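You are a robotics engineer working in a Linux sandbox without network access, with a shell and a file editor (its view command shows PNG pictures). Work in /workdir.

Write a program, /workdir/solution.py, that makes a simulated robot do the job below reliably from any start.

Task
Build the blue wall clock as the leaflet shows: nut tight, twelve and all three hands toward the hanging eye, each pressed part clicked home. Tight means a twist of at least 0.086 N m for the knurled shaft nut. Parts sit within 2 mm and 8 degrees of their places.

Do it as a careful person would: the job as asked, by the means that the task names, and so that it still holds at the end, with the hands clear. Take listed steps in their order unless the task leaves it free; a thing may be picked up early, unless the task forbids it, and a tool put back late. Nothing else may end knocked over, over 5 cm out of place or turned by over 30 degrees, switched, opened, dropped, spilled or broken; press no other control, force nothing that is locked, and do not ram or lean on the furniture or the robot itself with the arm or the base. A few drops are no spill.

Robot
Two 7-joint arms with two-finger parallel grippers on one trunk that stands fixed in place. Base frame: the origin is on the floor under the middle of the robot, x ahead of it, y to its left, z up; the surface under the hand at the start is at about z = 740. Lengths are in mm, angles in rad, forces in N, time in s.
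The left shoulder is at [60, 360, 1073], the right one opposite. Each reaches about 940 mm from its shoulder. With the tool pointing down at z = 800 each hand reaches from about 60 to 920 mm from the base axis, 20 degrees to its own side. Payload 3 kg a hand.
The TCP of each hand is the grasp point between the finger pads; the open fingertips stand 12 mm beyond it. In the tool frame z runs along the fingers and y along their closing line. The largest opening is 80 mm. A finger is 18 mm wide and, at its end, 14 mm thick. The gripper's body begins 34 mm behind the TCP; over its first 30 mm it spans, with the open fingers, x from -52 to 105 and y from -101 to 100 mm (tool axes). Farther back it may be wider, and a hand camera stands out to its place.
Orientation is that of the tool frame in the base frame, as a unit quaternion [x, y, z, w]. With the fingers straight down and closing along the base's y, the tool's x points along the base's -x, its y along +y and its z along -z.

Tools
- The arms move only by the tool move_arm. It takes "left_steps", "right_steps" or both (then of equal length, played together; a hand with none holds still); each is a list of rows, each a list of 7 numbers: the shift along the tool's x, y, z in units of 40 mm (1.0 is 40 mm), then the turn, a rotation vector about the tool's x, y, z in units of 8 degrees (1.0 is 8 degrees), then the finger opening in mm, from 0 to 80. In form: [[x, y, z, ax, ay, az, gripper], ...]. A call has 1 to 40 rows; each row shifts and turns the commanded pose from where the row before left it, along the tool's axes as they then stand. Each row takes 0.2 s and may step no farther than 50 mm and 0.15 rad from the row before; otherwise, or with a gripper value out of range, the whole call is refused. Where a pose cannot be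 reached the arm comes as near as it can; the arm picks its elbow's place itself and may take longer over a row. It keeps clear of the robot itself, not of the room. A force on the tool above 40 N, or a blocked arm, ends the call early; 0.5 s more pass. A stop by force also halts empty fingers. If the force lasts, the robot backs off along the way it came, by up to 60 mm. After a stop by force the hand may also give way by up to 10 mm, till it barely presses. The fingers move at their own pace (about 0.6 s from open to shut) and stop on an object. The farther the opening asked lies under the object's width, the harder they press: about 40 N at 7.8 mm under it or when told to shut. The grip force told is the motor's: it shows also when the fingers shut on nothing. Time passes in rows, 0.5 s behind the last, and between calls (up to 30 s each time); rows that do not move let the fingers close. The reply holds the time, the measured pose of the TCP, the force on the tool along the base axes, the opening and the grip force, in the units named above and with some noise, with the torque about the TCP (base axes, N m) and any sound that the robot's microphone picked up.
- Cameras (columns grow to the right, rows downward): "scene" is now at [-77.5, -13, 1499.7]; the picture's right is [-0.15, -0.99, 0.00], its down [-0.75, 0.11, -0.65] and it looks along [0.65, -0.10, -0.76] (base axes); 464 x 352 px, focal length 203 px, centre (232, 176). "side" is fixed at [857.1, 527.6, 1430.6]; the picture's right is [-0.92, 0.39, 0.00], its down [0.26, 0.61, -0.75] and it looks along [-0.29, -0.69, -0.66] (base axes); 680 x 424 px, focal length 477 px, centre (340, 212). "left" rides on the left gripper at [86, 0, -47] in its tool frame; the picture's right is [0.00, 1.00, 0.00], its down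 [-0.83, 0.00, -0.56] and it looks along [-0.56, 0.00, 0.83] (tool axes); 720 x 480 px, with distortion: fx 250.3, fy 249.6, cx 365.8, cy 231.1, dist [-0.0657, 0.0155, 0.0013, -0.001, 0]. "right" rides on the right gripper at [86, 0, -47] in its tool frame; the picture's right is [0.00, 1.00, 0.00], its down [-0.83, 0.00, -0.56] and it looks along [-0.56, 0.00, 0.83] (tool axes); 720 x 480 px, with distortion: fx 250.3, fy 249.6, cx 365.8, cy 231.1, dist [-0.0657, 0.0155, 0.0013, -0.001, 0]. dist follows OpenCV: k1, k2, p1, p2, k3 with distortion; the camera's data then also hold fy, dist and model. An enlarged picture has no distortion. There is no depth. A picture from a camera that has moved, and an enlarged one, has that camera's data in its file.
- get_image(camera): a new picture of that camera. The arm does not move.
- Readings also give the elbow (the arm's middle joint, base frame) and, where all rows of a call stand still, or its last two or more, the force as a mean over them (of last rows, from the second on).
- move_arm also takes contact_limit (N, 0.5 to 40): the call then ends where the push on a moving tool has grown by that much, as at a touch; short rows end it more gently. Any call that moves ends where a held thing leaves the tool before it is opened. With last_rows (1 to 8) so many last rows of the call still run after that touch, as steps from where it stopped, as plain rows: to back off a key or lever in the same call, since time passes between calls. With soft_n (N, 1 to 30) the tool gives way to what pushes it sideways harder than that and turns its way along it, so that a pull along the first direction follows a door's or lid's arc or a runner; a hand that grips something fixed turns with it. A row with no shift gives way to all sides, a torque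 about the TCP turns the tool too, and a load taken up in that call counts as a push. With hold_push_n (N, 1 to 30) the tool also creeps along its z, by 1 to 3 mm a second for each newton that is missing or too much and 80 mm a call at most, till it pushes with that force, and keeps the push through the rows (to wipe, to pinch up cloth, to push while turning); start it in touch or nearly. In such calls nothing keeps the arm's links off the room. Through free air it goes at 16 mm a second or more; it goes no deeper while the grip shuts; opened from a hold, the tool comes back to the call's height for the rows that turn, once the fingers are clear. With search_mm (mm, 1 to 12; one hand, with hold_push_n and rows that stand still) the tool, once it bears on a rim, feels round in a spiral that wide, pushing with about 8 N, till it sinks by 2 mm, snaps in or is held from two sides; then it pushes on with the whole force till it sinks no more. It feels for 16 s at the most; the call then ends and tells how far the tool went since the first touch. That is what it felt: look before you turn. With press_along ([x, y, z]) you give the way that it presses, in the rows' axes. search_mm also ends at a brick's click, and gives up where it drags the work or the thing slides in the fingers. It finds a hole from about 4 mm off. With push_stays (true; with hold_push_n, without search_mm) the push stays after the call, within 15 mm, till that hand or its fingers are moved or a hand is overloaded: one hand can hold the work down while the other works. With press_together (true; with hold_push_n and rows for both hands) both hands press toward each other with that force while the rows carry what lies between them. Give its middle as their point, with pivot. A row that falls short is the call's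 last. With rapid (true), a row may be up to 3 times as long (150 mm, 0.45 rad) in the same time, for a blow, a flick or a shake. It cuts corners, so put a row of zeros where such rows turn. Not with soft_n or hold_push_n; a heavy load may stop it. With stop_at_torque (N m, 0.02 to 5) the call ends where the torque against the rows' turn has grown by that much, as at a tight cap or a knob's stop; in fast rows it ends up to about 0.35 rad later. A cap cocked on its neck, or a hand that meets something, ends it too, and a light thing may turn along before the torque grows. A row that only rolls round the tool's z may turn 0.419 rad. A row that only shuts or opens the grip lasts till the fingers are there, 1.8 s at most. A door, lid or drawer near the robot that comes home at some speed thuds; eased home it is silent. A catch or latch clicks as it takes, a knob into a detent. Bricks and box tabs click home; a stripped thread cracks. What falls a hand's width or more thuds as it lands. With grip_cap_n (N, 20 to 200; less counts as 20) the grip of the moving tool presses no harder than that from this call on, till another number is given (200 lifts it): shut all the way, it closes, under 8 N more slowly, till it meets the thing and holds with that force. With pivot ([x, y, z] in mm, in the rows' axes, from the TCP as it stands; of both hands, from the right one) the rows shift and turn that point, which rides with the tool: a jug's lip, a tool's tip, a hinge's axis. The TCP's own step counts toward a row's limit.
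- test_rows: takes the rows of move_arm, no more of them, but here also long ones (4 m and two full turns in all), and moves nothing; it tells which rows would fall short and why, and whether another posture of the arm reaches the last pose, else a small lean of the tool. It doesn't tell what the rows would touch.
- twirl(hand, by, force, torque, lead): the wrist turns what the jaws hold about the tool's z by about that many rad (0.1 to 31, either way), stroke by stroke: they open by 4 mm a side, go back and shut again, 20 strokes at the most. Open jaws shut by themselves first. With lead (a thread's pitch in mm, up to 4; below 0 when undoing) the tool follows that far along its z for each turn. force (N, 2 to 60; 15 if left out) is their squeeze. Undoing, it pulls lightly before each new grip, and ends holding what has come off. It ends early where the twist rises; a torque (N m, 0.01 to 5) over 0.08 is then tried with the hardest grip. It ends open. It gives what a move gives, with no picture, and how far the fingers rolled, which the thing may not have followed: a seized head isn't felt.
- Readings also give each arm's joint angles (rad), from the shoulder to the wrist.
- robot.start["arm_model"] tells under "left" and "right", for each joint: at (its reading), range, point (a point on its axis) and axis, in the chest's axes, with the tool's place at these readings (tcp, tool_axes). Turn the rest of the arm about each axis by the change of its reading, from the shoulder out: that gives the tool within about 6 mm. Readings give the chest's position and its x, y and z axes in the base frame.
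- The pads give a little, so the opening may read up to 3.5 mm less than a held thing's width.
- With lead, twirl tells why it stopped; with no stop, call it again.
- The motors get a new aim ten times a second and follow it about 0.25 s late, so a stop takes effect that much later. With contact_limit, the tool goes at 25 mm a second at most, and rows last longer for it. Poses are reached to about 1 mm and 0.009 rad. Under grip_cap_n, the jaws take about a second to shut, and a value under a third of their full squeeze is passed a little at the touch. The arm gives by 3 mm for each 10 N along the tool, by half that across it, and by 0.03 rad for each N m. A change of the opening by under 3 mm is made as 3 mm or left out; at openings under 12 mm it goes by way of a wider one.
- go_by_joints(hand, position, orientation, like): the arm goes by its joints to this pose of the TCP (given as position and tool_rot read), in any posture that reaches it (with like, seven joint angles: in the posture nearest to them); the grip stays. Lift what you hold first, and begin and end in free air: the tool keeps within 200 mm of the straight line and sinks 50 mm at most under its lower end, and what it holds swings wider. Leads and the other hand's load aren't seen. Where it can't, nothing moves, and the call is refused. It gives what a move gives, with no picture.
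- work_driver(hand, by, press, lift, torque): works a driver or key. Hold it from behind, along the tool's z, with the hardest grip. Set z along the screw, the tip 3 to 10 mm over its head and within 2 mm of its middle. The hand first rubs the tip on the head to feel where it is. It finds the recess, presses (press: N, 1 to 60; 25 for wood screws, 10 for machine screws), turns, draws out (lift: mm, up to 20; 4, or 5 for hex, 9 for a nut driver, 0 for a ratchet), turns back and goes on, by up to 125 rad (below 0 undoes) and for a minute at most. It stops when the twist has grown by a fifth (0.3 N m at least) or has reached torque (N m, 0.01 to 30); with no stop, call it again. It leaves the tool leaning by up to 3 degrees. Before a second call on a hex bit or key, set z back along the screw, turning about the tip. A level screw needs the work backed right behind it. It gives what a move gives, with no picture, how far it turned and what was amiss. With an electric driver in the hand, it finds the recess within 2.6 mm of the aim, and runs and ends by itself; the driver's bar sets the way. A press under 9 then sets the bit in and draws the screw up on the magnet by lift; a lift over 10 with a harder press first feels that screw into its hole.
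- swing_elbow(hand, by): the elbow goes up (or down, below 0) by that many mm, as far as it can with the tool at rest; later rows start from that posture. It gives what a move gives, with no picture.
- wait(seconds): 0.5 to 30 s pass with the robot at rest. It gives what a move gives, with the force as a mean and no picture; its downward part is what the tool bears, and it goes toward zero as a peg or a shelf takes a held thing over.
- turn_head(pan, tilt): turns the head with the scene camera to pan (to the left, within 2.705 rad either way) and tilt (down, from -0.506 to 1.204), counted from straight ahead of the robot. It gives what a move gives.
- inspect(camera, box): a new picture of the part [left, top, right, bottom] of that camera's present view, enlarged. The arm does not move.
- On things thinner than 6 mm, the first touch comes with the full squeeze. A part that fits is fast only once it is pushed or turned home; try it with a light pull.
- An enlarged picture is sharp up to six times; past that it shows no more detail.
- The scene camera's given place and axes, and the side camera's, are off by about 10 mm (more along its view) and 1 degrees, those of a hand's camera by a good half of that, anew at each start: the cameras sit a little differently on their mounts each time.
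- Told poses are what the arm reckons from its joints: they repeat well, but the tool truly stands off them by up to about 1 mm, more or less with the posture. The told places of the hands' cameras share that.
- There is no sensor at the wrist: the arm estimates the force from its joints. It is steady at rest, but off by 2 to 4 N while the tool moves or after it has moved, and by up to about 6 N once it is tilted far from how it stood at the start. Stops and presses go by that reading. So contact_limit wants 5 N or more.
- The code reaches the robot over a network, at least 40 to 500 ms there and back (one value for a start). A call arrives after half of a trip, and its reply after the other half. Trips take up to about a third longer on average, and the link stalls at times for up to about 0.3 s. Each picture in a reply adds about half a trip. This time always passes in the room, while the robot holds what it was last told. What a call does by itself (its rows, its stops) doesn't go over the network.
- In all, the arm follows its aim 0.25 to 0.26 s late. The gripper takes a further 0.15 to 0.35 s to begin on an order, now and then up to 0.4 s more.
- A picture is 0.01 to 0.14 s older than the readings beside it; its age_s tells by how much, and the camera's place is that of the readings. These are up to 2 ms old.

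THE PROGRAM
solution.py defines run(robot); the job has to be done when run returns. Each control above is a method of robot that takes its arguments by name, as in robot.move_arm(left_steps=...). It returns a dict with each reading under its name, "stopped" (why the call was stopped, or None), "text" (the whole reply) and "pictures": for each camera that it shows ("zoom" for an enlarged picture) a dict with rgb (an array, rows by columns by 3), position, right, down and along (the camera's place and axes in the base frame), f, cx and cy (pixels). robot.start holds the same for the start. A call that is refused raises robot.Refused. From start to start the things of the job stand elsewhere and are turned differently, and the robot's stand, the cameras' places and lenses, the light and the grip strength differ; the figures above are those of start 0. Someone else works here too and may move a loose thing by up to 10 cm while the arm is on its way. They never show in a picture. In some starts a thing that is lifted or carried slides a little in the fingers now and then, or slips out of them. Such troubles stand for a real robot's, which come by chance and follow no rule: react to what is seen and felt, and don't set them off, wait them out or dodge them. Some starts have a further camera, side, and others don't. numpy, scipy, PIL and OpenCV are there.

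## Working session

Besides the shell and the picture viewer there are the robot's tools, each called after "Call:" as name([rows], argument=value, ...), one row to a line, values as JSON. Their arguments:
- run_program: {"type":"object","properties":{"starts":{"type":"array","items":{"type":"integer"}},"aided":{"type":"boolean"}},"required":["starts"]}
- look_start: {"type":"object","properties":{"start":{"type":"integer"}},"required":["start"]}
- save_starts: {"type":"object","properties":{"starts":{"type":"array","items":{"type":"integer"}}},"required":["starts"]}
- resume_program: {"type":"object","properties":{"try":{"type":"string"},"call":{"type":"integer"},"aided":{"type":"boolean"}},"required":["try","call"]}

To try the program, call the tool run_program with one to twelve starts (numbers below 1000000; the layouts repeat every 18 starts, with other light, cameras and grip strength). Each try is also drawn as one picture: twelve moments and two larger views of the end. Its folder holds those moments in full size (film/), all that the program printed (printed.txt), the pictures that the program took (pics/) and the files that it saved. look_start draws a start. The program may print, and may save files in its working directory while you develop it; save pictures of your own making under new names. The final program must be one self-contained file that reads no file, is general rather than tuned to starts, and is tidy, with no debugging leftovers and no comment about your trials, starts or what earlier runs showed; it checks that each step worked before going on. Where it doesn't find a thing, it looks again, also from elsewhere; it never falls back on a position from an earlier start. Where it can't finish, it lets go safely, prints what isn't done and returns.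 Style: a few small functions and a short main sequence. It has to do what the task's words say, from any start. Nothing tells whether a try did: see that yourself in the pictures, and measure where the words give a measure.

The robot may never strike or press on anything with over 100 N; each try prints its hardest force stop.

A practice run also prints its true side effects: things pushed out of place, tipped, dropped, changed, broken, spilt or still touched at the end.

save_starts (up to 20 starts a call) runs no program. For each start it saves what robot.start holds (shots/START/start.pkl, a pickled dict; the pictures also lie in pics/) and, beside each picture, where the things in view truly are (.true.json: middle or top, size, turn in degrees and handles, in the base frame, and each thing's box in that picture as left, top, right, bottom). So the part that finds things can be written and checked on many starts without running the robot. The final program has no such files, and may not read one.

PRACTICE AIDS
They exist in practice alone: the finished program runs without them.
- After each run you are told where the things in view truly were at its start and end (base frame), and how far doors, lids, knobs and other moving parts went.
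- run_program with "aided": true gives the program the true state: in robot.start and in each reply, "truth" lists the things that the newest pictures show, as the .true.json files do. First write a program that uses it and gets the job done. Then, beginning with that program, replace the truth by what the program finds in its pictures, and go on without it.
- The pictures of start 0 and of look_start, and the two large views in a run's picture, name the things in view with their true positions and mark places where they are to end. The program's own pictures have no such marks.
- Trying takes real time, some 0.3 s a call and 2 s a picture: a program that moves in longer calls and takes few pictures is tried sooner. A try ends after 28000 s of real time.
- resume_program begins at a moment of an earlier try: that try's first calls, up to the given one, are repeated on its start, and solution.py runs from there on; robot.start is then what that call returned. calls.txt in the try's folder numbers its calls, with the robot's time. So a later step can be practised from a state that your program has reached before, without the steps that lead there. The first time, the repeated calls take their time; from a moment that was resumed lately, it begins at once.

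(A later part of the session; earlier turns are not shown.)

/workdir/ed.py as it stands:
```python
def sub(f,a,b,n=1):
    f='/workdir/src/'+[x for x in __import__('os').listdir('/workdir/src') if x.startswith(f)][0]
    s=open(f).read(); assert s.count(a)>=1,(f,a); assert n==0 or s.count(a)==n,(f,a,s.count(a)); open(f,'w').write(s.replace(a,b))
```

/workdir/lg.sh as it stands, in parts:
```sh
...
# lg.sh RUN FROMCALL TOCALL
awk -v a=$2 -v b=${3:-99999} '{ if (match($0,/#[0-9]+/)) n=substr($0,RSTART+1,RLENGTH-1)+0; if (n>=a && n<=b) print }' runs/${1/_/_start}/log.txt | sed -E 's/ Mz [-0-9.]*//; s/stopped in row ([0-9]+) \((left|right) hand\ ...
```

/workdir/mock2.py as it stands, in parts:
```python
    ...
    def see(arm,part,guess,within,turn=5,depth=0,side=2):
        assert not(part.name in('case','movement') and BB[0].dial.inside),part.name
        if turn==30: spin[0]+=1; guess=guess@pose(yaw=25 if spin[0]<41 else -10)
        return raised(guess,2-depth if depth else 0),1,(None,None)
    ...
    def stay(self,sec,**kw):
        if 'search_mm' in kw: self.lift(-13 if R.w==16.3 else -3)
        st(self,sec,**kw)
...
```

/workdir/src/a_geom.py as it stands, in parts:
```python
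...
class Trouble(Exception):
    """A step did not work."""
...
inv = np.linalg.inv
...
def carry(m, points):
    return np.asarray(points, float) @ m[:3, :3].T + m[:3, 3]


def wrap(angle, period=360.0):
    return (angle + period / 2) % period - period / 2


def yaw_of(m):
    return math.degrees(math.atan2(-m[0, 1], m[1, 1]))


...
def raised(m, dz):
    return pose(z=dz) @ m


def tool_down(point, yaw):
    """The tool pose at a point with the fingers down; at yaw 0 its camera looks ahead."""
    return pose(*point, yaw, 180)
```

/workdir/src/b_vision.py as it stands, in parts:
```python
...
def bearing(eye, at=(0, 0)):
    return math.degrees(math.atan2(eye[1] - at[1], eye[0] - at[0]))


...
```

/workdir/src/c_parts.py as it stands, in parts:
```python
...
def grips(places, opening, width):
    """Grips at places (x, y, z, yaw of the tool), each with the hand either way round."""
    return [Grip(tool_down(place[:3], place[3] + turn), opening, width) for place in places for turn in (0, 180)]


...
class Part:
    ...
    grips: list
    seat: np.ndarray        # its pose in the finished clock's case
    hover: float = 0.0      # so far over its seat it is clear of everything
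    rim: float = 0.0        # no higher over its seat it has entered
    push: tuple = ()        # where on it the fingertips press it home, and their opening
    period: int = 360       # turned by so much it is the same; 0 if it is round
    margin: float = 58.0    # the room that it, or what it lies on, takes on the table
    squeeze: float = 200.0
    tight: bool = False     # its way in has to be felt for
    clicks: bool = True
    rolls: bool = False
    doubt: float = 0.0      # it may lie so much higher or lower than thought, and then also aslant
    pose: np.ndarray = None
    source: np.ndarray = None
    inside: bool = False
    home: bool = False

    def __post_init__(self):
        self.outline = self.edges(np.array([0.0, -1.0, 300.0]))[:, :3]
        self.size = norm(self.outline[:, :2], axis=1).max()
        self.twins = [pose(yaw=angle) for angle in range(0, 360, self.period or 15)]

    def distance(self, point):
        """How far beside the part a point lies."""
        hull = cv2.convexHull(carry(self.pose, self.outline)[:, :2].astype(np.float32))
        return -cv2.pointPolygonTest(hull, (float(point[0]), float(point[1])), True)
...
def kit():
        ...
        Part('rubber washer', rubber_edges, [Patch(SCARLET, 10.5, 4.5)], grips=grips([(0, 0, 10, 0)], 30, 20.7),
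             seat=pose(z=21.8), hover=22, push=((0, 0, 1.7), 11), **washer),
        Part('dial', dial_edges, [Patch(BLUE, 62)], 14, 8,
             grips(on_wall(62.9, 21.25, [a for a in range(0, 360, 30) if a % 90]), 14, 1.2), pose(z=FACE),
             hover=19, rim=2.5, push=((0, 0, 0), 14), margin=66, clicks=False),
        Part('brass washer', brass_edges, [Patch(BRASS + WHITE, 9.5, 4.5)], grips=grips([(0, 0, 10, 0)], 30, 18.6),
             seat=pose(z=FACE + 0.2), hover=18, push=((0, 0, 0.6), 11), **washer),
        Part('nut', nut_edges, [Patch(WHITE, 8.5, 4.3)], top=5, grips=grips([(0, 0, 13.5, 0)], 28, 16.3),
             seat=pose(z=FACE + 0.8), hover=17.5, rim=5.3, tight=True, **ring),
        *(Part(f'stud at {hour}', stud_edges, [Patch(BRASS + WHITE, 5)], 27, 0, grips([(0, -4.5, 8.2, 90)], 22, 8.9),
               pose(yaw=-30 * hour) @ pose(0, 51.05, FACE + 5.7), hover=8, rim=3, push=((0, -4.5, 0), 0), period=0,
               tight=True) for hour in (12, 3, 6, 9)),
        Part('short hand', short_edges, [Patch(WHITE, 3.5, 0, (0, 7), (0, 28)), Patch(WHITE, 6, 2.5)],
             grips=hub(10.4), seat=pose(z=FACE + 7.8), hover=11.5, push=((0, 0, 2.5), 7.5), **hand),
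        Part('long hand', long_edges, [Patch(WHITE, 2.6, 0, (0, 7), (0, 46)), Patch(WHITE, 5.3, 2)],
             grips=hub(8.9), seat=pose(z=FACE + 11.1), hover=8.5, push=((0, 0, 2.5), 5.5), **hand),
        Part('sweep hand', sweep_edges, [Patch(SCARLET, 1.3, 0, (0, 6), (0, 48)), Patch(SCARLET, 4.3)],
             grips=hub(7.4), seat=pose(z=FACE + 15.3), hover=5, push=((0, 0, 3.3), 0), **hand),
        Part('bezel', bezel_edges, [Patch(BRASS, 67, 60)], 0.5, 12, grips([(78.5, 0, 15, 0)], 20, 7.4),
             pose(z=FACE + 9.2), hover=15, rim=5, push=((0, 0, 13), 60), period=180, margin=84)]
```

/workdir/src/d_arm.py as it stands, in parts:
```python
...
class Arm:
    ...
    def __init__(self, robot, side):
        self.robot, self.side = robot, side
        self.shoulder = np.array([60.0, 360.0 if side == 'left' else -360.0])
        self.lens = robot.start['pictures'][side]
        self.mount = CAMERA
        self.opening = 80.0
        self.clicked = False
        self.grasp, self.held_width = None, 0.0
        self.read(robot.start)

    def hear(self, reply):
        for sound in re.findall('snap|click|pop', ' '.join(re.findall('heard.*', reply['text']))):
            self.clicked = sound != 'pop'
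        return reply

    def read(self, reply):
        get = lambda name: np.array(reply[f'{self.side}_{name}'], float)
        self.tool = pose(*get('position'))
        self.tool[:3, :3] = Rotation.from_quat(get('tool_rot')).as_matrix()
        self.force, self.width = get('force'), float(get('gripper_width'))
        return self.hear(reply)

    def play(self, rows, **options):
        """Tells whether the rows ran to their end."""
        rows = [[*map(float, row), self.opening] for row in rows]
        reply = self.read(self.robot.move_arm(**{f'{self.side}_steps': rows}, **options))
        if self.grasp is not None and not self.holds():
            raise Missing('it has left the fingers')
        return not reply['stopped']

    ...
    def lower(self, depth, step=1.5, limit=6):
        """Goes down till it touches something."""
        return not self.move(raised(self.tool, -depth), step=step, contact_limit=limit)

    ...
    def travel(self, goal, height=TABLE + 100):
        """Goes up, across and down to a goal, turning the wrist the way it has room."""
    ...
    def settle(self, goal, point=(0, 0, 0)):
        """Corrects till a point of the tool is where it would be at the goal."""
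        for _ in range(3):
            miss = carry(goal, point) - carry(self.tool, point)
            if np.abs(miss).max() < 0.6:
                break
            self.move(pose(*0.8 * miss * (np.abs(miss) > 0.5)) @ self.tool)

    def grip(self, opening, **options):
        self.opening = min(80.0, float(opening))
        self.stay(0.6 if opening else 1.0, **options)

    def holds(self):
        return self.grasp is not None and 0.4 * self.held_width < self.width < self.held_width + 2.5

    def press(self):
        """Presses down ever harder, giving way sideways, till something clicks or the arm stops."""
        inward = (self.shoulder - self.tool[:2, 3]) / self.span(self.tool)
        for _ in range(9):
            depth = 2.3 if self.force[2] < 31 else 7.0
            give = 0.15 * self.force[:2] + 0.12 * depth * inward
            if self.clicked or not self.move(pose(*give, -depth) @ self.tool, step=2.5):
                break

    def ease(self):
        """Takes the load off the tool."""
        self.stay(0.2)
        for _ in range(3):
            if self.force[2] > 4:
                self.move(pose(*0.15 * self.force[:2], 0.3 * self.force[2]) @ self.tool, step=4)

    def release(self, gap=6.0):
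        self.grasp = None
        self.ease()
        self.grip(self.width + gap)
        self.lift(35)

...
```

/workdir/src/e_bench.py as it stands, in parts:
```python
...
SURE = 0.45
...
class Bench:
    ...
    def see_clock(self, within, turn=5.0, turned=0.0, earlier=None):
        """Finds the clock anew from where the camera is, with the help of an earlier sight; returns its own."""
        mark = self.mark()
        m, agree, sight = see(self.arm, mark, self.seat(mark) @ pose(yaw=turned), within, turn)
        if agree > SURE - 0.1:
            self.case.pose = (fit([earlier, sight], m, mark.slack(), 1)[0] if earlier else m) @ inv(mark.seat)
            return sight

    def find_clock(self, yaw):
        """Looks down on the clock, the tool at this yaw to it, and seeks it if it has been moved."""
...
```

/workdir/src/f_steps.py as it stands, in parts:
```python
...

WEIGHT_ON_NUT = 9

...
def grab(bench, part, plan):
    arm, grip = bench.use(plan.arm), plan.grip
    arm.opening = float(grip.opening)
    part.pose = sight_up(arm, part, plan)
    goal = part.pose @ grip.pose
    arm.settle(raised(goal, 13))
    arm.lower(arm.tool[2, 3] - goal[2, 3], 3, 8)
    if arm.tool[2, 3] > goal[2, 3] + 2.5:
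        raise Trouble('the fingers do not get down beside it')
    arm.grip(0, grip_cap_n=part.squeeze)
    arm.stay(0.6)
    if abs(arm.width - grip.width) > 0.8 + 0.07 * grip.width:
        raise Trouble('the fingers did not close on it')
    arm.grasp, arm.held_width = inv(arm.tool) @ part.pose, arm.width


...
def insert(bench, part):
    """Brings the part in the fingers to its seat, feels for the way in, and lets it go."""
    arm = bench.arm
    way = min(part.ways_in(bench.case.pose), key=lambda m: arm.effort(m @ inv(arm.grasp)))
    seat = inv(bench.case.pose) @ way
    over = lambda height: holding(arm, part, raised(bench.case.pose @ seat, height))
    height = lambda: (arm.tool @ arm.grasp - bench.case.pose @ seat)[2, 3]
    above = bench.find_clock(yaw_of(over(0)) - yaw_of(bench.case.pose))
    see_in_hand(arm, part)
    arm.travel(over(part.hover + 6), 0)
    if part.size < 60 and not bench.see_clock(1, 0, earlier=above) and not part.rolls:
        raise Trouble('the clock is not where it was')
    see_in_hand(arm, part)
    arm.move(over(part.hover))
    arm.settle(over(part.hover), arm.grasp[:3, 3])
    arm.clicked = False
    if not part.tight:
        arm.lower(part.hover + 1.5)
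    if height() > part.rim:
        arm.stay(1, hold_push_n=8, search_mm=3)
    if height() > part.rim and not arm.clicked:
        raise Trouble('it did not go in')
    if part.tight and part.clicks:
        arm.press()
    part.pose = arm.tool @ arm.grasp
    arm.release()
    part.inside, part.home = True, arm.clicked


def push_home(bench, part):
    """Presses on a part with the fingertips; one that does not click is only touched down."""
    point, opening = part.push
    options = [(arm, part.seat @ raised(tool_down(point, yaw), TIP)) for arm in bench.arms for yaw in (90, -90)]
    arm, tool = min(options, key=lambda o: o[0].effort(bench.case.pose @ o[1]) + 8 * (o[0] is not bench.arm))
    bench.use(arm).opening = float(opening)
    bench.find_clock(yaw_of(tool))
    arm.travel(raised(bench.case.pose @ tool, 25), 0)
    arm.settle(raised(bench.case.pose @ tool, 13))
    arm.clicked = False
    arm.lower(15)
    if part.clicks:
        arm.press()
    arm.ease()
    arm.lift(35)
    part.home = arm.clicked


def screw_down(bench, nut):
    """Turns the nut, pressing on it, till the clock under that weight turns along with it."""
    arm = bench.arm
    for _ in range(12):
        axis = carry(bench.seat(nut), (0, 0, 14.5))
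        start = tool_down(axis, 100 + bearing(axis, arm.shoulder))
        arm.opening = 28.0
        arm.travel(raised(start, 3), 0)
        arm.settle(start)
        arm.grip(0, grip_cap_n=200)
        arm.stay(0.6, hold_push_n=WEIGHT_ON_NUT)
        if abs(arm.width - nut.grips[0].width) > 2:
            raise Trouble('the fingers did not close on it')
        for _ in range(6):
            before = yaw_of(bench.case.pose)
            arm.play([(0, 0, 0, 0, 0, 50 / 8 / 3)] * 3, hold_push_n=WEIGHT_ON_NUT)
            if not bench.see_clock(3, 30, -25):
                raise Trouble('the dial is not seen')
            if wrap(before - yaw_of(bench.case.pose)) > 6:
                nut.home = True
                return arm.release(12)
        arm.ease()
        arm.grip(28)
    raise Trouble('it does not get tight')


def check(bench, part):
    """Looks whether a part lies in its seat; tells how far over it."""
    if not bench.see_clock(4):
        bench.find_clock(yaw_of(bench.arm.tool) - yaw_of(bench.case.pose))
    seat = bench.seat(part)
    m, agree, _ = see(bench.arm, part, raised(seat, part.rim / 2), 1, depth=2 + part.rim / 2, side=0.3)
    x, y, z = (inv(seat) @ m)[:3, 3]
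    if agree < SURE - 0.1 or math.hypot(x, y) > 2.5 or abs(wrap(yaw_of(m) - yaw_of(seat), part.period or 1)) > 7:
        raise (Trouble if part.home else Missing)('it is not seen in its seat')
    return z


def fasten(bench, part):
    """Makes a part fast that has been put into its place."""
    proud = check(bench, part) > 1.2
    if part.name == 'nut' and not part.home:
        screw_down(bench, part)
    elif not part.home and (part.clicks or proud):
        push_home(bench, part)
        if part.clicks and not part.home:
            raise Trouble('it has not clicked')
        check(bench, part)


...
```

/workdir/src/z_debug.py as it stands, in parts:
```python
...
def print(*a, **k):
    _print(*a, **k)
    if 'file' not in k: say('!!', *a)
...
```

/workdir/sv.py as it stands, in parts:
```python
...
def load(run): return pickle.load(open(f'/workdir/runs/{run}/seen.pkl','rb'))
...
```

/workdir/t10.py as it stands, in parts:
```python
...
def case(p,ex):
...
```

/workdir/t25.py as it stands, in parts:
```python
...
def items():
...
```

```bash
cd /workdir; awk '/#4(3[0-9]|4[0-9]|5[0-9]|6[0-9]|7[0-2]) /||/EXP N/' runs/018_start12/log.txt | sed -E 's/moved.*//; s/hold_pu=//' | cut -c1-130; echo; awk '/#4(5[0-9]|6[0-9]|7[0-9]|8[0-9]|9[0-6]) /||/EXP N/' runs/018_start2/log.txt | sed -E 's/moved.*//; s/hold_pu=//' | cut -c1-130
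```

```text
  #430 t609.8 l [592.80 96.50 780.90 | 73.6 -0.2 0.1] w16.3/0 g43 F -1.1 -0.2 2.1 Mz -0.34 grip_ca=200 | 
  #431 t611.2 l [592.80 96.50 780.90 | 73.6 -0.2 0.1] w16.3/0 g43 F -1.8 0.4 6.6 Mz -0.35 5 | 
  #432 t612.5 l [592.70 96.60 780.80 | 23.4 -0.3 0.2] w16.3/0 g43 F -2.4 1.2 5.6 Mz -0.3 5 | 
see#433 see_clock dial [592.89 96.56 765.94 | -76.9 -0.0 -0.0] q0.92 
  #434 t614.5 l [593.50 95.90 780.70 | -26.2 -0.2 0.2] w16.3/0 g44 F -0.5 2.5 5.1 Mz -0.13 5 | 
see#435 see_clock dial [593.41 95.68 765.98 | -88.0 -0.0 0.0] q0.94 
  #436 t616.2 l [593.50 95.90 780.70 | -26.4 -0.2 0.2] w16.3/0 g43 F -0.4 2.5 5.0 Mz -0.22  | 
  #437 t617.1 l [592.80 96.30 780.60 | -26.6 -0.4 -0.0] w16.3/0 g43 F 2.3 -0.1 1.4 Mz -0.38  | 
  #438 t618.9 l [592.80 96.50 780.60 | -26.5 -0.1 0.2] w28.3/28 g0 F -0.1 0.8 0.6 Mz -0.39  | 
  #439 t620.1 l [592.80 96.90 815.20 | -26.5 -0.1 0.2] w28.3/28 g0 F 0.0 1.1 -0.8 Mz -0.57  | 
  #440 t624.1 l [593.90 95.60 784.60 | 74.0 0.0 0.2] w28.3/28 g0 F -1.3 0.6 2.0 Mz -0.12  | 
  #441 t625.2 l [593.90 95.50 780.90 | 73.9 0.0 0.2] w28.3/28 g0 F -0.5 0.7 1.4 Mz -0.13  | 
  #442 t627.4 l [593.80 95.50 781.00 | 73.9 0.0 0.2] w16.3/0 g43 F -2.0 0.7 1.6 Mz -0.12 grip_ca=200 | 
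see#443 see_clock dial [593.80 95.84 765.85 | -88.1 -0.0 0.0] q0.96 
  #444 t629.7 l [593.80 95.40 781.00 | 73.9 0.0 0.2] w16.3/0 g43 F -1.8 0.9 4.2 Mz -0.13 5 | 
  #445 t631.7 l [594.10 95.10 780.80 | 50.1 -0.1 -0.0] w16.3/0 g43 F 0.7 1.2 5.4 Mz -0.22 5 | 
see#446 see_clock dial [594.52 95.75 765.88 | -98.4 -0.0 0.0] q0.95 
EXP N 5 tool 23.79 clock 10.35
  #447 t634.1 l [594.00 95.10 780.80 | 50.1 -0.1 -0.0] w16.3/0 g43 F 0.6 1.4 5.3 Mz -0.25 5 | 
  #448 t636.1 l [594.20 94.80 780.70 | 26.1 -0.1 0.1] w16.3/0 g42 F 0.7 1.0 5.6 Mz -0.26 5 | 
see#449 see_clock dial [594.89 95.15 765.85 | -114.1 -0.0 0.0] q0.95 
EXP N 5 tool 23.96 clock 15.66
  #450 t638.5 l [594.10 94.80 780.70 | 26.0 -0.1 0.1] w16.3/0 g43 F -0.5 2.1 9.6 Mz -0.33 10 | 
  #451 t640.6 l [593.90 95.10 779.30 | 2.1 -0.1 -0.0] w16.3/0 g43 F -1.6 0.8 10.0 Mz -0.05 10 | 
see#452 see_clock dial [594.55 95.03 765.76 | -114.2 -0.0 0.0] q0.92 
EXP N 10 tool 23.98 clock 0.09
  #453 t643.0 l [594.00 95.10 779.20 | 1.9 -0.1 -0.0] w16.3/0 g43 F -1.6 0.6 10.0 Mz -0.07 10 | 
  #454 t645.0 l [594.00 94.90 778.80 | -21.8 -0.2 0.0] w16.5/0 g43 F 1.5 2.6 9.0 Mz -0.13 10 | 
see#455 see_clock dial [594.63 94.50 765.86 | -114.3 -0.0 0.0] q0.91 
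EXP N 10 tool 23.78 clock 0.13
  #456 t647.4 l [594.10 94.80 778.80 | -22.0 -0.4 -0.0] w16.5/0 g43 F -2.8 4.9 19.6 Mz -0.19 20 | 
  #457 t649.4 l [594.80 94.60 778.80 | -45.6 -0.2 0.1] w16.5/0 g43 F -2.4 4.7 19.2 Mz -0.11 20 | 
see#458 see_clock dial [594.89 94.23 765.90 | -114.5 -0.0 0.0] q0.92 
EXP N 20 tool 23.67 clock 0.19
  #459 t651.7 l [594.90 94.50 778.80 | -45.8 -0.2 0.1] w16.5/0 g42 F -2.4 4.8 19.0 Mz -0.19 20 | 
  #460 t653.8 l [595.40 93.80 778.70 | -69.6 -0.1 0.1] w16.3/0 g43 F -1.2 2.2 20.5 Mz -0.2 20 | 
see#461 see_clock dial [594.96 94.27 765.78 | -114.7 -0.0 0.0] q0.95 
EXP N 20 tool 23.9 clock 0.21
  #462 t656.1 l [595.60 93.70 778.70 | -69.9 0.1 0.1] w16.3/0 g43 F -4.4 4.1 29.3 Mz -0.3 30 | 
  #463 t658.1 l [595.10 92.00 778.60 | -94.5 -0.2 0.1] w16.5/0 g43 F -3.8 -0.1 28.7 Mz -0.23 30 | 
see#464 see_clock dial [595.10 94.29 765.79 | -114.8 -0.0 0.0] q0.94 
EXP N 30 tool 24.44 clock 0.1
  #465 t660.5 l [595.30 92.00 778.60 | -94.5 -0.2 0.1] w16.5/0 g43 F -4.6 0.4 30.9 Mz -0.26 30 | 
  #466 t662.5 l [594.60 92.00 778.70 | -117.9 -0.1 0.4] w16.5/0 g43 F -7.4 -0.1 31.1 Mz -0.21 30 | 
see#467 see_clock dial [595.71 94.34 765.96 | -115.0 -0.0 0.0] q0.94 
EXP N 30 tool 23.49 clock 0.22
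  #468 t664.0 l [594.80 92.00 778.70 | -118.2 -0.1 0.4] w16.5/0 g43 F -6.9 -0.1 31.3 Mz -0.3  | 
  #469 t665.5 l [594.70 92.20 778.70 | -118.2 -0.2 0.3] w16.5/0 g43 F 2.4 -4.8 10.9 Mz -0.34  | 
  #470 t666.5 l [593.20 93.20 778.70 | -118.2 -0.3 0.1] w16.5/0 g43 F 2.1 -1.7 3.5 Mz -0.45  | 
  #471 t668.7 l [593.20 93.20 778.60 | -118.2 -0.3 0.1] w28.7/28 g0 F 0.3 -0.3 1.1 Mz -0.41  | 
  #472 t669.9 l [592.60 94.00 812.50 | -118.2 -0.3 0.1] w28.7/28 g0 F 0.4 0.8 0.7 Mz -0.26  | 
==== #472 build_in stud at 12 clock [595.71 94.34 740.26 | -115.0 -0.0 0.0]
==== #472 grab stud at 12 clock [595.71 94.34 740.26 | -115.0 -0.0 0.0]

  #450 t587.2 l [685.50 220.20 781.10 | 87.2 -0.1 0.2] w27.5/28 g0 F -0.1 -1.0 1.5 Mz 0.05  | 
  #451 t588.1 l [685.50 220.20 781.20 | 87.2 -0.1 0.2] w27.5/28 g0 F 0.1 -1.2 1.4 Mz 0.04  | 
  #452 t589.1 l [685.60 220.50 780.20 | 87.2 -0.1 0.2] w27.5/28 g0 F -0.6 -0.6 1.8 Mz 0.0  | 
  #453 t591.2 l [685.60 220.50 780.30 | 87.2 -0.1 0.2] w16.7/0 g38 F -1.0 0.4 0.9 Mz 0.01 grip_ca=200 | 
  #454 t592.6 l [685.60 220.50 780.30 | 87.2 -0.1 0.2] w16.7/0 g38 F -2.7 0.9 4.9 Mz 0.03 5 | 
  #455 t593.9 l [685.90 220.30 780.20 | 37.4 -0.1 0.3] w16.7/0 g38 F -1.7 -1.2 3.2 Mz 0.0 5 | 
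see#456 see_clock dial [685.59 220.51 765.54 | 81.7 -0.0 0.0] q0.94 
  #457 t595.8 l [685.80 219.50 779.90 | -12.7 0.3 0.2] w16.7/0 g38 F 0.2 1.0 3.9 Mz 0.12 5 | 
see#458 see_clock dial [685.71 219.95 765.40 | 64.6 -0.0 0.0] q0.90 
  #459 t597.2 l [685.80 219.60 779.90 | -12.9 0.2 0.1] w16.7/0 g38 F 0.0 -1.1 2.9 Mz 0.06  | 
  #460 t598.9 l [685.50 220.10 778.00 | -12.9 0.2 0.1] w28.6/29 g0 F -0.2 0.1 0.9 Mz 0.05  | 
  #461 t600.1 l [685.10 219.70 812.80 | -12.9 0.2 0.1] w28.6/29 g0 F -0.1 0.0 -0.4 Mz 0.05  | 
  #462 t604.0 l [685.60 220.20 784.70 | 87.6 0.2 0.1] w28.6/28 g0 F -0.2 0.5 1.3 Mz 0.11  | 
  #463 t605.0 l [685.60 220.40 781.80 | 87.6 0.2 0.1] w28.6/28 g0 F 0.3 -0.7 0.8 Mz 0.06  | 
  #464 t605.9 l [685.50 220.20 780.80 | 87.6 0.2 0.1] w28.6/28 g0 F 0.2 1.0 0.5 Mz -0.06  | 
  #465 t608.1 l [685.60 220.20 780.80 | 87.6 0.2 -0.0] w16.3/0 g38 F -0.5 0.4 0.8 Mz -0.05 grip_ca=200 | 
see#466 see_clock dial [685.69 219.98 765.32 | 64.6 -0.0 0.0] q0.91 
  #467 t610.3 l [685.70 220.20 780.80 | 87.6 0.2 0.1] w16.3/0 g38 F -2.3 1.0 4.8 Mz -0.04 5 | 
  #468 t612.2 l [685.80 219.90 780.30 | 63.5 0.2 0.1] w16.7/0 g38 F -1.0 0.4 4.7 Mz 0.03 5 | 
see#469 see_clock dial [685.75 219.90 765.26 | 64.4 -0.0 0.0] q0.89 
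EXP N 5 tool 24.11 clock 0.21
  #470 t614.4 l [685.80 220.00 780.30 | 63.5 0.2 0.1] w16.7/0 g38 F -0.9 0.4 4.8 Mz 0.0 5 | 
  #471 t616.4 l [685.90 219.90 779.80 | 39.7 -0.0 0.1] w16.7/0 g38 F -2.1 1.6 4.9 Mz 0.19 5 | 
see#472 see_clock dial [685.50 220.05 765.26 | 64.0 -0.0 0.0] q0.93 
EXP N 5 tool 23.93 clock 0.35
  #473 t618.6 l [686.00 219.80 779.80 | 39.5 -0.0 0.1] w16.7/0 g37 F -3.9 2.3 9.0 Mz 0.13 10 | 
  #474 t620.5 l [686.40 219.50 778.80 | 15.7 -0.1 -0.0] w16.7/0 g38 F -1.9 -1.5 10.4 Mz 0.17 10 | 
see#475 see_clock dial [685.63 219.72 765.42 | 63.9 -0.0 0.0] q0.94 
EXP N 10 tool 23.87 clock 0.16
  #476 t622.7 l [686.40 219.60 778.80 | 15.6 -0.1 -0.1] w16.7/0 g38 F -1.3 -1.6 8.7 Mz 0.07 10 | 
  #477 t624.7 l [686.00 219.30 778.30 | -8.4 -0.2 -0.1] w16.7/0 g37 F -1.9 -0.7 10.0 Mz 0.15 10 | 
see#478 see_clock dial [685.66 219.79 765.48 | 63.7 -0.0 0.0] q0.88 
EXP N 10 tool 24.1 clock 0.13
  #479 t626.9 l [686.10 219.30 777.90 | -8.5 -0.2 -0.1] w16.7/0 g38 F -6.6 0.5 20.2 Mz 0.09 20 | 
  #480 t628.8 l [686.70 218.80 778.00 | -32.2 -0.4 -0.0] w16.7/0 g38 F -6.4 -0.6 20.6 Mz 0.16 20 | 
see#481 see_clock dial [685.83 219.76 765.17 | 63.7 -0.0 0.0] q0.87 
EXP N 20 tool 23.81 clock 0.03
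  #482 t631.0 l [686.90 218.80 778.00 | -32.4 -0.4 -0.0] w16.7/0 g38 F -5.7 -0.4 20.2 Mz 0.06 20 | 
  #483 t633.0 l [687.30 217.70 777.90 | -56.5 0.1 0.1] w16.7/0 g38 F -3.0 -1.8 20.4 Mz 0.12 20 | 
see#484 see_clock dial [686.14 219.95 765.09 | 63.8 -0.0 0.0] q0.88 
EXP N 20 tool 24.06 clock -0.07
  #485 t635.2 l [687.40 217.80 777.90 | -56.5 -0.1 0.2] w16.7/0 g38 F -3.8 -1.0 27.8 Mz 0.07 30 | 
  #486 t637.1 l [687.30 215.70 777.80 | -80.3 0.1 0.2] w16.7/0 g38 F -6.2 -2.1 29.9 Mz 0.33 30 | 
see#487 see_clock dial [686.74 219.83 765.02 | 63.6 -0.0 0.0] q0.89 
EXP N 30 tool 23.92 clock 0.13
  #488 t639.4 l [687.50 215.90 777.80 | -80.5 -0.0 0.2] w16.7/0 g38 F -5.4 -1.7 30.0 Mz 0.22 30 | 
  #489 t641.3 l [686.00 215.90 777.70 | -104.7 0.0 0.3] w16.7/0 g38 F -10.5 -2.5 29.8 Mz 0.08 30 | 
see#490 see_clock dial [687.10 220.36 764.98 | 63.7 -0.0 0.0] q0.88 
EXP N 30 tool 24.25 clock -0.02
  #491 t642.7 l [686.20 216.00 777.60 | -104.7 0.0 0.3] w16.7/0 g38 F -7.6 -2.5 29.1 Mz 0.07  | 
  #492 t644.1 l [686.20 216.10 777.70 | -104.8 0.1 0.5] w16.7/0 g38 F 3.1 -4.8 10.9 Mz 0.05  | 
  #493 t645.0 l [686.00 216.40 777.70 | -105.0 -0.0 0.4] w16.7/0 g38 F 5.0 -3.1 5.8 Mz -0.02  | 
  #494 t646.0 l [685.80 216.50 777.80 | -105.0 -0.0 0.4] w16.7/0 g38 F 3.1 -1.5 2.9 Mz -0.06  | 
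  #495 t648.1 l [685.80 216.50 777.80 | -105.0 0.0 0.3] w28.6/29 g0 F 0.4 1.1 0.8 Mz -0.05  | 
  #496 t649.3 l [686.40 218.40 811.10 | -104.3 -0.2 0.0] w28.6/29 g0 F 0.1 0.6 0.0 Mz 0.03  | 
==== #496 build_in stud at 12 clock [687.10 220.36 739.28 | 63.7 -0.0 0.0]
==== #496 grab stud at 12 clock [687.10 220.36 739.28 | 63.7 -0.0 0.0]
```

```bash
cd /workdir; grep -h -B2 "thud, thud" runs/*/log.txt | cut -c1-250; python3 sh.py 500 3 018_2:529,530,538 018_2r:530 018_12:509,510
```

```text
  t60.2 l [497.30 131.00 774.20 | 140.9 1.3 -1.7] w34.0/34 g0 F [-0.9  0.6  7.4] q7 2.07 stops so far: 1, the hardest at 58 N | stopped in row 2 (left hand): the force on the tool passed its limit at 58 N (the readings are from after the stop); the c
  t61.8 l [334.00 236.30 760.80 | 140.8 1.7 -1.8] w34.4/34 g2 F [ 5.5  0.6 11.8] q7 1.89 stops so far: 1, the hardest at 58 N
  t62.6 l [334.00 236.10 760.50 | 140.8 1.5 -2.2] w34.4/34 g2 F [ 5.2  1.5 20.6] q7 1.90 heard: thud, thud | stops so far: 1, the hardest at 58 N
```

View /tmp/a.png

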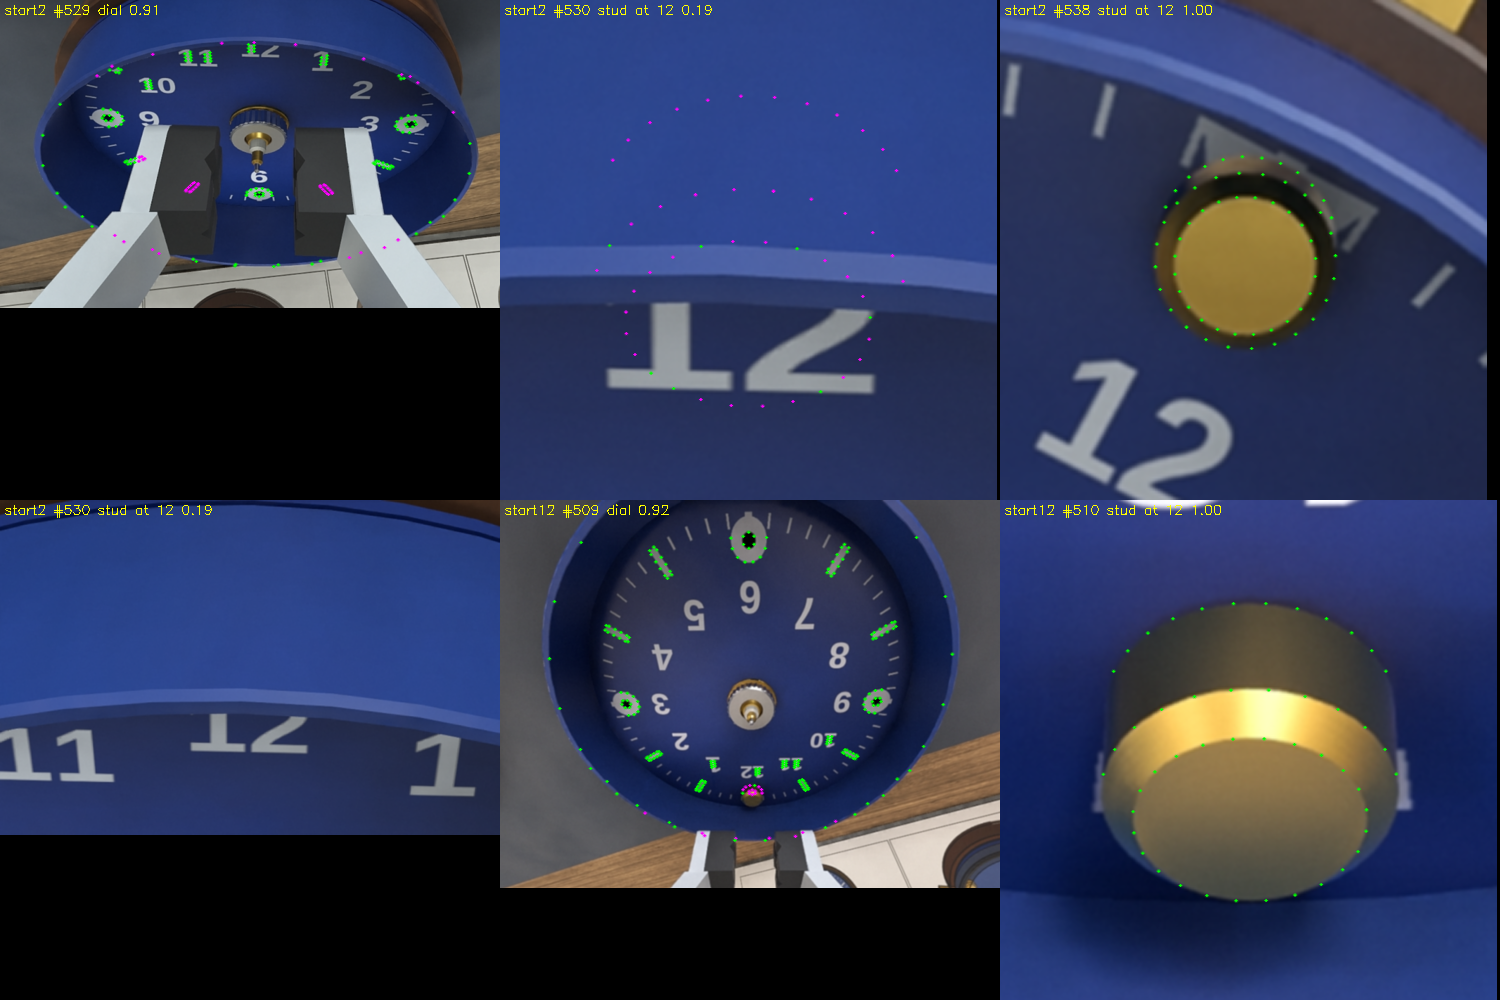

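```bash
cd /workdir; for f in runs/01[678]_*/log.txt; do n=$(grep -c "grabbed" $f); l=$(grep -n -E "left the (fingers|tool)|has slipped|held thing" $f | head -1 | cut -d: -f1); echo "== $f picks $n"; if [ -n "$l" ]; then sed -n "$((l-5)),$((l+1))p" $f | grep -v "^see\|^hand" | sed -E 's/ Mz [-0-9.]*//; s/; the commanded pose is now the measured one//' | cut -c1-230; fi; done
```

```text
== runs/016_start12/log.txt picks 4
== runs/016_start14/log.txt picks 2
== runs/016_start15/log.txt picks 5
   grabbed [427.26 -3.34 739.46 | -137.6 0.0 0.0] cost 52 left
  #96 t92.7 l [427.00 -2.10 778.50 | -47.4 -0.3 -0.1] w6.7/0 g37 F 1.0 -1.9 -2.2  | 
  #97 t93.8 l [426.90 -2.10 813.70 | -47.4 -0.3 -0.1] w6.7/0 g36 F 2.4 -0.2 0.0  | 
==== #97 insert movement clock [626.03 -45.44 740.53 | -87.9 -0.0 0.0]
  #98 t95.3 l [507.10 -15.90 849.90 | -30.9 0.1 0.2] w0.0/0 g29 F 1.0 -0.7 -0.1  | stopped in row 4 (left hand): the held thing left the tool
!! movement: the left arm did not get through
== runs/016_start3/log.txt picks 4
== runs/016_start4/log.txt picks 2
== runs/016_start9/log.txt picks 4
== runs/017_start0/log.txt picks 4
== runs/017_start1/log.txt picks 4
== runs/017_start12/log.txt picks 4
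== runs/017_start14/log.txt picks 5
  #203 t203.8 l [696.10 303.40 774.60 | -21.8 0.1 0.3] w1.3/0 g43 F 1.2 1.1 -0.1 grip_ca=200.0 | 
  #204 t204.9 l [696.10 303.40 774.60 | -21.8 0.1 0.3] w1.3/0 g43 F 1.2 1.2 -0.2  | 
   grabbed [719.61 361.71 753.64 | -81.7 0.0 0.0] cost 43 left
  #206 t206.2 l [695.70 303.60 783.50 | -21.7 0.2 0.3] w1.3/0 g43 F -0.2 -0.3 -2.3  | 
  #207 t207.4 l [695.80 303.50 818.90 | -21.8 0.1 0.5] w0.0/0 g34 F 0.9 0.8 -1.1  | stopped in row 2 (left hand): the held thing left the tool
==== #207 insert dial clock [711.97 144.57 740.03 | -79.8 -0.0 0.0]
== runs/017_start15/log.txt picks 4
== runs/017_start2/log.txt picks 4
== runs/017_start4/log.txt picks 4
== runs/017_start6/log.txt picks 5
   grabbed [765.96 329.03 753.79 | -104.8 0.0 0.0] cost 47 left
  #190 t205.8 l [721.60 284.30 784.30 | -45.0 -0.0 -0.1] w1.1/0 g33 F 3.9 0.4 -2.4  | 
  #191 t206.9 l [721.80 284.90 818.40 | -45.0 -0.0 -0.1] w6.5/0 g0 F 2.3 2.1 -1.3  | 
==== #191 insert dial clock [729.40 85.98 740.97 | -74.1 -0.0 -0.0]
  #192 t207.6 l [721.10 284.50 824.70 | -45.0 -0.0 0.0] w0.0/0 g26 F 1.6 0.9 -0.3  | stopped in row 1 (left hand): the held thing left the tool
!! dial: the left arm did not get through
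== runs/018_start0/log.txt picks 6
  #241 t338.8 r [560.10 116.60 770.60 | 44.9 0.1 0.0] w18.7/0 g19 F -0.2 0.1 2.3 grip_ca=20 | 
  #242 t340.3 r [560.10 116.60 770.60 | 44.9 0.1 0.0] w18.7/0 g20 F -0.1 0.2 2.3  | 
   grabbed [560.09 116.12 760.68 | -135.0 0.0 0.0] cost 79 right
  #244 t342.4 r [560.00 115.90 779.40 | 44.9 0.1 0.0] w18.7/0 g20 F 0.8 0.6 0.2  | 
  #245 t343.7 r [560.10 115.50 815.10 | 44.9 -0.1 -0.0] w13.7/0 g0 F 1.6 0.9 -2.6  | stopped in row 2 (right hand): the held thing left the tool
==== #245 insert brass washer clock [735.57 -13.48 740.12 | -105.5 -0.0 -0.0]
== runs/018_start12/log.txt picks 7
== runs/018_start14/log.txt picks 3
   grabbed [538.47 375.24 759.28 | -0.0 0.0 0.0] cost 54 left
  #221 t222.2 l [538.50 375.40 778.20 | -0.2 -0.1 0.1] w20.8/0 g21 F 0.0 0.3 -2.3  | 
  #222 t223.2 l [538.60 375.80 813.40 | -0.2 -0.1 0.1] w20.8/0 g21 F -0.2 0.9 -1.4  | 
==== #222 insert rubber washer clock [712.96 144.62 740.49 | -79.6 -0.0 0.0]
  #223 t225.0 l [637.50 270.00 840.10 | -10.4 0.2 -0.2] w0.0/0 g0 F 1.3 1.7 -1.5  | stopped in row 5 (left hand): the held thing left the tool
!! rubber washer: it has left the fingers
== runs/018_start2/log.txt picks 7
== runs/018_start5/log.txt picks 3
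  #183 t227.9 l [547.80 342.60 813.30 | -0.0 -0.0 0.2] w20.9/0 g18 F 0.7 0.9 -0.4  | 
==== #183 insert rubber washer clock [714.51 136.06 740.40 | -90.0 0.0 -0.0]
  #184 t230.9 l [774.00 122.90 840.40 | -14.7 0.0 0.1] w20.9/0 g17 F -2.3 1.6 0.5  | 
  #187 t232.9 l [769.10 123.70 838.00 | -14.7 -0.1 0.1] w0.0/0 g9 F -2.3 1.7 -0.3  | stopped in row 1 (left hand): the held thing left the tool
!! rubber washer: it has left the fingers
```

```bash
cd /workdir; ls shots/0 shots/0/pics 2>/dev/null | head -20; python3 - <<'E'
import json,glob
f=sorted(glob.glob('shots/0/pics/*scene*.true.json'))[0]
for t in json.load(open(f)) if isinstance(json.load(open(f)),list) else json.load(open(f)).get('things',[]):
    print({k:v for k,v in t.items() if k!='box'})
E
```

```text
shots/0:
pics
start.pkl

shots/0/pics:
000_left.json
000_left.png
000_left.true.json
000_right.json
000_right.png
000_right.true.json
000_scene.json
000_scene.png
000_scene.true.json
000_side.json
000_side.png
000_side.true.json
{'name': 'wooden clock case', 'centre': [750.0, -16.0, 751.0], 'size': [136.0, 163.0, 23.0], 'yaw': -106.0, 'tilt': 0, 'foot_top_z': [740.0, 763.0]}
{'name': 'rubber shaft washer', 'centre': [560.0, 171.0, 760.0], 'size': [21.0, 21.0, 2.0], 'yaw': -90.0, 'tilt': 0, 'foot_top_z': [759.0, 761.0]}
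{'name': 'blue dial pan', 'centre': [715.0, 158.0, 760.0], 'size': [128.0, 128.0, 28.0], 'yaw': -83.0, 'tilt': 0, 'foot_top_z': [746.0, 774.0]}
{'name': 'brass shaft washer', 'centre': [561.0, 116.0, 760.0], 'size': [19.0, 19.0, 1.0], 'yaw': -90.0, 'tilt': 0, 'foot_top_z': [759.0, 760.0]}
{'name': 'quartz clock movement', 'centre': [579.0, -30.0, 759.0], 'size': [56.0, 66.0, 37.0], 'yaw': 17.0, 'tilt': 0, 'foot_top_z': [740.0, 777.0]}
{'name': 'clock battery', 'centre': [458.0, 83.0, 747.0], 'size': [50.0, 14.0, 14.0], 'yaw': -90.0, 'tilt': 0, 'foot_top_z': [740.0, 754.0]}
{'name': 'knurled shaft nut', 'centre': [561.0, 61.0, 762.0], 'size': [17.0, 17.0, 6.0], 'yaw': -90.0, 'tilt': 0, 'foot_top_z': [759.0, 764.0]}
{'name': 'hour stud', 'centre': [554.0, -120.0, 761.0], 'size': [11.0, 11.0, 11.0], 'yaw': -79.0, 'tilt': 0, 'foot_top_z': [756.0, 767.0]}
{'name': 'hour stud', 'centre': [510.0, -129.0, 761.0], 'size': [11.0, 11.0, 11.0], 'yaw': -79.0, 'tilt': 0, 'foot_top_z': [756.0, 767.0]}
{'name': 'hour stud', 'centre': [562.0, -164.0, 761.0], 'size': [11.0, 11.0, 11.0], 'yaw': -79.0, 'tilt': 0, 'foot_top_z': [756.0, 767.0]}
{'name': 'hour stud', 'centre': [519.0, -172.0, 761.0], 'size': [11.0, 11.0, 11.0], 'yaw': -79.0, 'tilt': 0, 'foot_top_z': [756.0, 767.0]}
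{'name': 'short clock hand', 'centre': [544.0, -221.0, 760.0], 'size': [11.0, 41.0, 3.0], 'yaw': -79.0, 'tilt': 0, 'foot_top_z': [759.0, 762.0]}
{'name': 'long clock hand', 'centre': [563.0, -274.0, 760.0], 'size': [10.0, 57.0, 3.0], 'yaw': -79.0, 'tilt': 0, 'foot_top_z': [759.0, 762.0]}
{'name': 'sweep hand', 'centre': [571.0, -328.0, 761.0], 'size': [9.0, 70.0, 4.0], 'yaw': -79.0, 'tilt': 0, 'foot_top_z': [759.0, 763.0]}
{'name': 'glazed clock bezel', 'centre': [724.0, -310.0, 747.0], 'size': [166.0, 134.0, 14.0], 'yaw': -89.0, 'tilt': 0, 'foot_top_z': [740.0, 755.0]}
{'name': 'washer board', 'centre': [560.0, 161.0, 750.0], 'size': [260.0, 100.0, 21.0], 'yaw': -90.0, 'tilt': 0, 'foot_top_z': [740.0, 761.0]}
```

```bash
cd /workdir
python3 - <<'E'
from ed import sub
# sounds
sub('d_', """        self.clicked = False
        self.grasp""", """        self.sounds = []
        self.grasp""")
sub('d_', """        for sound in re.findall('snap|click|pop', ' '.join(re.findall('heard.*', reply['text']))):
            self.clicked = sound != 'pop'
        return reply""", """        self.sounds += re.findall('snap|click|pop', ' '.join(re.findall('heard.*', reply['text'])))
        return reply""")
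sub('d_', """        if self.grasp is not None and not self.holds():
            raise Missing""", """        if self.grasp is not None and (not self.holds() or 'left the tool' in reply['text']):
            raise Missing""")
sub('d_', """            if self.clicked or not self.move""", """            if self.sounds or not self.move""")
sub('f_', """    arm.clicked = False
    if not part.tight:
        arm.lower(part.hover + 1.5)
    if height() > part.rim:
        arm.stay(1, hold_push_n=8, search_mm=3)
    if height() > part.rim and not arm.clicked:
        raise Trouble('it did not go in')
    if part.tight and part.clicks:
        arm.press()
    part.pose = arm.tool @ arm.grasp
    arm.release()
    part.inside, part.home = True, arm.clicked
""", """    arm.sounds = part.sounds = []
    if not part.tight:
        arm.lower(part.hover + 1.5)
    if height() > part.rim:
        arm.stay(1, hold_push_n=8, search_mm=3)
    if height() > part.rim and not arm.sounds:
        raise Trouble('it did not go in')
    if part.tight:
        arm.press()
    part.pose = arm.tool @ arm.grasp
    arm.release()
    part.inside, part.home = True, bool(part.sounds) and part.sounds[-1] != 'pop'
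""")
sub('f_', """    arm.clicked = False
    arm.lower(15)""", """    arm.sounds = []
    arm.lower(15)""")
sub('f_', """    part.home = arm.clicked

""", """    part.sounds = part.sounds + arm.sounds
    part.home = bool(part.sounds) and arm.sounds[-1:] != ['pop']

""")
sub('c_p', """    tight: bool = False     # its way in has to be felt for""", """    tight: bool = False     # it is felt into its seat and pressed home in the fingers""")
sub('c_p', """    home: bool = False
""", """    home: bool = False
    sounds: list = dataclasses.field(default_factory=list)
""")
sub('c_p', """hover=17.5, rim=5.3, tight=True, **ring)""", """hover=17.5, rim=6.3, **ring)""")
sub('c_p', """push=((0, -4.5, 0), 0), period=0,
               tight=True) for""", """push=((0, -4.5, 0), 0), period=0)
          for""")
# nut
import re
s=open('src/f_steps.py').read()
a=s.index('def screw_down'); b=s.index('def fasten')
s=s[:a]+'''def screw_down(bench, nut):
    """Turns the nut, pressing so that the clock stays, till the hardest grip slips down it or the clock gives way."""
    arm = bench.arm
    for _ in range(12):
        axis = carry(bench.seat(nut), (0, 0, 14.8))
        start = tool_down(axis, 100 + bearing(axis, arm.shoulder))
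        arm.opening = 28.0
        arm.travel(raised(start, 3), 0)
        arm.settle(start)
        arm.grip(0, grip_cap_n=200)
        arm.stay(0.8, hold_push_n=WEIGHT_ON_NUT)
        if abs(arm.width - nut.grips[0].width) > 2:
            raise Trouble('the fingers did not close on it')
        height, heading = arm.tool[2, 3], yaw_of(bench.case.pose)
        for _ in range(4):
            arm.play([(0, 0, 0, 0, 0, 75 / 8 / 5)] * 5, hold_push_n=WEIGHT_ON_NUT)
            if not bench.see_clock(3, 40, -35):
                raise Trouble('the dial is not seen')
            nut.home = height - arm.tool[2, 3] > 1.4 or wrap(heading - yaw_of(bench.case.pose)) > 12
            if nut.home:
                return arm.release(12)
        arm.ease()
        arm.grip(28)
    raise Trouble('it does not get tight')


def check(bench, part):
    """Looks whether a part lies in its seat, if need be once more from above; tells how far over it."""
    for again in (False, True):
        if again or not bench.see_clock(4):
            bench.find_clock(yaw_of(bench.arm.tool) - yaw_of(bench.case.pose))
        seat = bench.seat(part)
        m, agree, _ = see(bench.arm, part, raised(seat, part.rim / 2), 1, depth=2 + part.rim / 2, side=0.3)
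        x, y, z = (inv(seat) @ m)[:3, 3]
        if agree > SURE - 0.1 and math.hypot(x, y) < 2.5 and abs(wrap(yaw_of(m) - yaw_of(seat), part.period or 1)) < 7:
            return z
    raise (Trouble if part.home else Missing)('it is not seen in its seat')


'''+s[b:]
s=s.replace("WEIGHT_ON_NUT = 9","WEIGHT_ON_NUT = 10")
s=s.replace("""        screw_down(bench, part)
    elif""","""        screw_down(bench, part)
        check(bench, part)
    elif""")
s=s.replace("""    if arm.tool[2, 3] > goal[2, 3] + 2.5:
        raise Trouble('the fingers do not get down beside it')
""","""    if arm.tool[2, 3] > goal[2, 3] + 3.5:
        raise Trouble('the fingers do not get down beside it')
    if arm.force[2] > 6:
        arm.ease()
""")
open('src/f_steps.py','w').write(s)
E
grep -n "clicked" src/*.py mock2.py; cat mock2.py | head -90
```

```text
src/f_steps.py:190:            raise Trouble('it has not clicked')
"""kinematic dry run with perfect sight"""
import sys, pickle, json, glob, time
from lib import *
NAMES={'case':('wooden clock case',-13.5),'movement':('quartz clock movement',-5),'battery':('clock battery',0),'rubber':('rubber shaft washer',0),'dial':('blue dial pan',0),'brass':('brass shaft washer',0),'nut':('knurled shaft nut',0),'stud':('hour stud',0),'short':('short clock hand',-15),'long':('long clock hand',-23.5),'sweep':('sweep hand',-19),'bezel':('glazed clock bezel',0)}
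def things(s):
    T={}
    for f in glob.glob(f'/workdir/shots/{s}/pics/*.true.json'):
        for t in json.load(open(f))['things']: T[t['name'],tuple(t['centre'])]=t
    return list(T.values())
def true_poses(T,part):
    n,dy=NAMES[part.name.split()[0]]
    return [pose(*t['centre'][:2],t['centre'][2] if part.rolls else TABLE+part.rest,t['yaw'])@pose(y=dy) for t in T if t['name']==n]
if __name__=='__main__':
  import lib
  G=lib.__dict__
  class Robot:
    class Refused(Exception): pass
    def __init__(s,k):
        s.start=pickle.load(open(f'/workdir/shots/{k}/start.pkl','rb')); s.r={a:b for a,b in s.start.items() if a!='pictures'}; s.r.update(text='',stopped=None); s.t=0; s.n=0; s.span=0; s.w=0; s.tw=[0,0]
    def move_arm(s,**kw):
        s.t+=.7; s.n+=1
        for h in('left','right'):
            rows=kw.get(h+'_steps',[]); assert len(rows)<=40
            for row in rows:
                json.dumps(row); assert norm(row[:3])<=1.25 and (norm(row[3:6])*8<=8.59 or not any(row[:5]) and row[5]<3) and 0<=row[6]<=80,row
                q=Rot.from_quat(s.r[h+'_tool_rot']); s.r[h+'_position']=np.array(s.r[h+'_position'])+q.apply(np.array(row[:3])*40)
                s.r[h+'_tool_rot']=(q*Rot.from_rotvec(np.radians(np.array(row[3:6])*8))).as_quat(); s.r[h+'_gripper_width']=row[6] or s.w; s.t+=.2
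                s.span=max(s.span,norm(s.r[h+'_position'][:2]-[60,360 if h=='left' else -360]))
        return dict(s.r,text='heard: snap' if 'search_mm' in kw or 'contact_limit' in kw else '')
  for k in [int(a) for a in sys.argv[1:]] or range(18):
    BB=[None]; bi=G.setdefault('_bi',Bench.__init__); Bench.__init__=lambda s,r:(BB.__setitem__(0,s),bi(s,r))[1]
    T=things(k); R=Robot(k); out=[]; spin=[0]
    def seek(arm,part,near,known):
        arm.travel(arm.near(tool_down((*near[:2], TABLE + 270), 0) @ pose(pitch=15), 640))
        return [m for m in true_poses(T,part) if all(o.distance(m[:2,3])>6 for o in known)][0]
    def see(arm,part,guess,within,turn=5,depth=0,side=2):
        assert not(part.name in('case','movement') and BB[0].dial.inside),part.name
        if turn==30: spin[0]+=1; guess=guess@pose(yaw=25 if spin[0]<41 else -10)
        return raised(guess,2-depth if depth else 0),1,(None,None)
    g0=G.setdefault('_grab',G['grab']); d0=G.setdefault('_dn',G['draw_nearer'])
    def grab(b,p,plan): R.w=plan.grip.width; out.append(f'{p.name[:3]}{plan.arm.side[0].upper()}{plan.cost:.0f}'); g0(b,p,plan)
    def dn(b,s): out.append(f'DRAG{s[:2,3].astype(int).tolist()}'); d0(b,s)
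    G.update(seek=seek,see=see,see_in_hand=lambda *a:None,fit=lambda s,m,*a:(m,1),grab=grab,draw_nearer=dn); Arm.calibrate=lambda s:True
    st=G.setdefault('_stay',Arm.stay)
    def stay(self,sec,**kw):
        if 'search_mm' in kw: self.lift(-13 if R.w==16.3 else -3)
        st(self,sec,**kw)
    Arm.stay=stay
    t0=time.time(); G['run'](R); print(k,f'{R.t:.0f}s {R.n} calls span {R.span:.0f} cpu {time.time()-t0:.0f}',' '.join(out))
```

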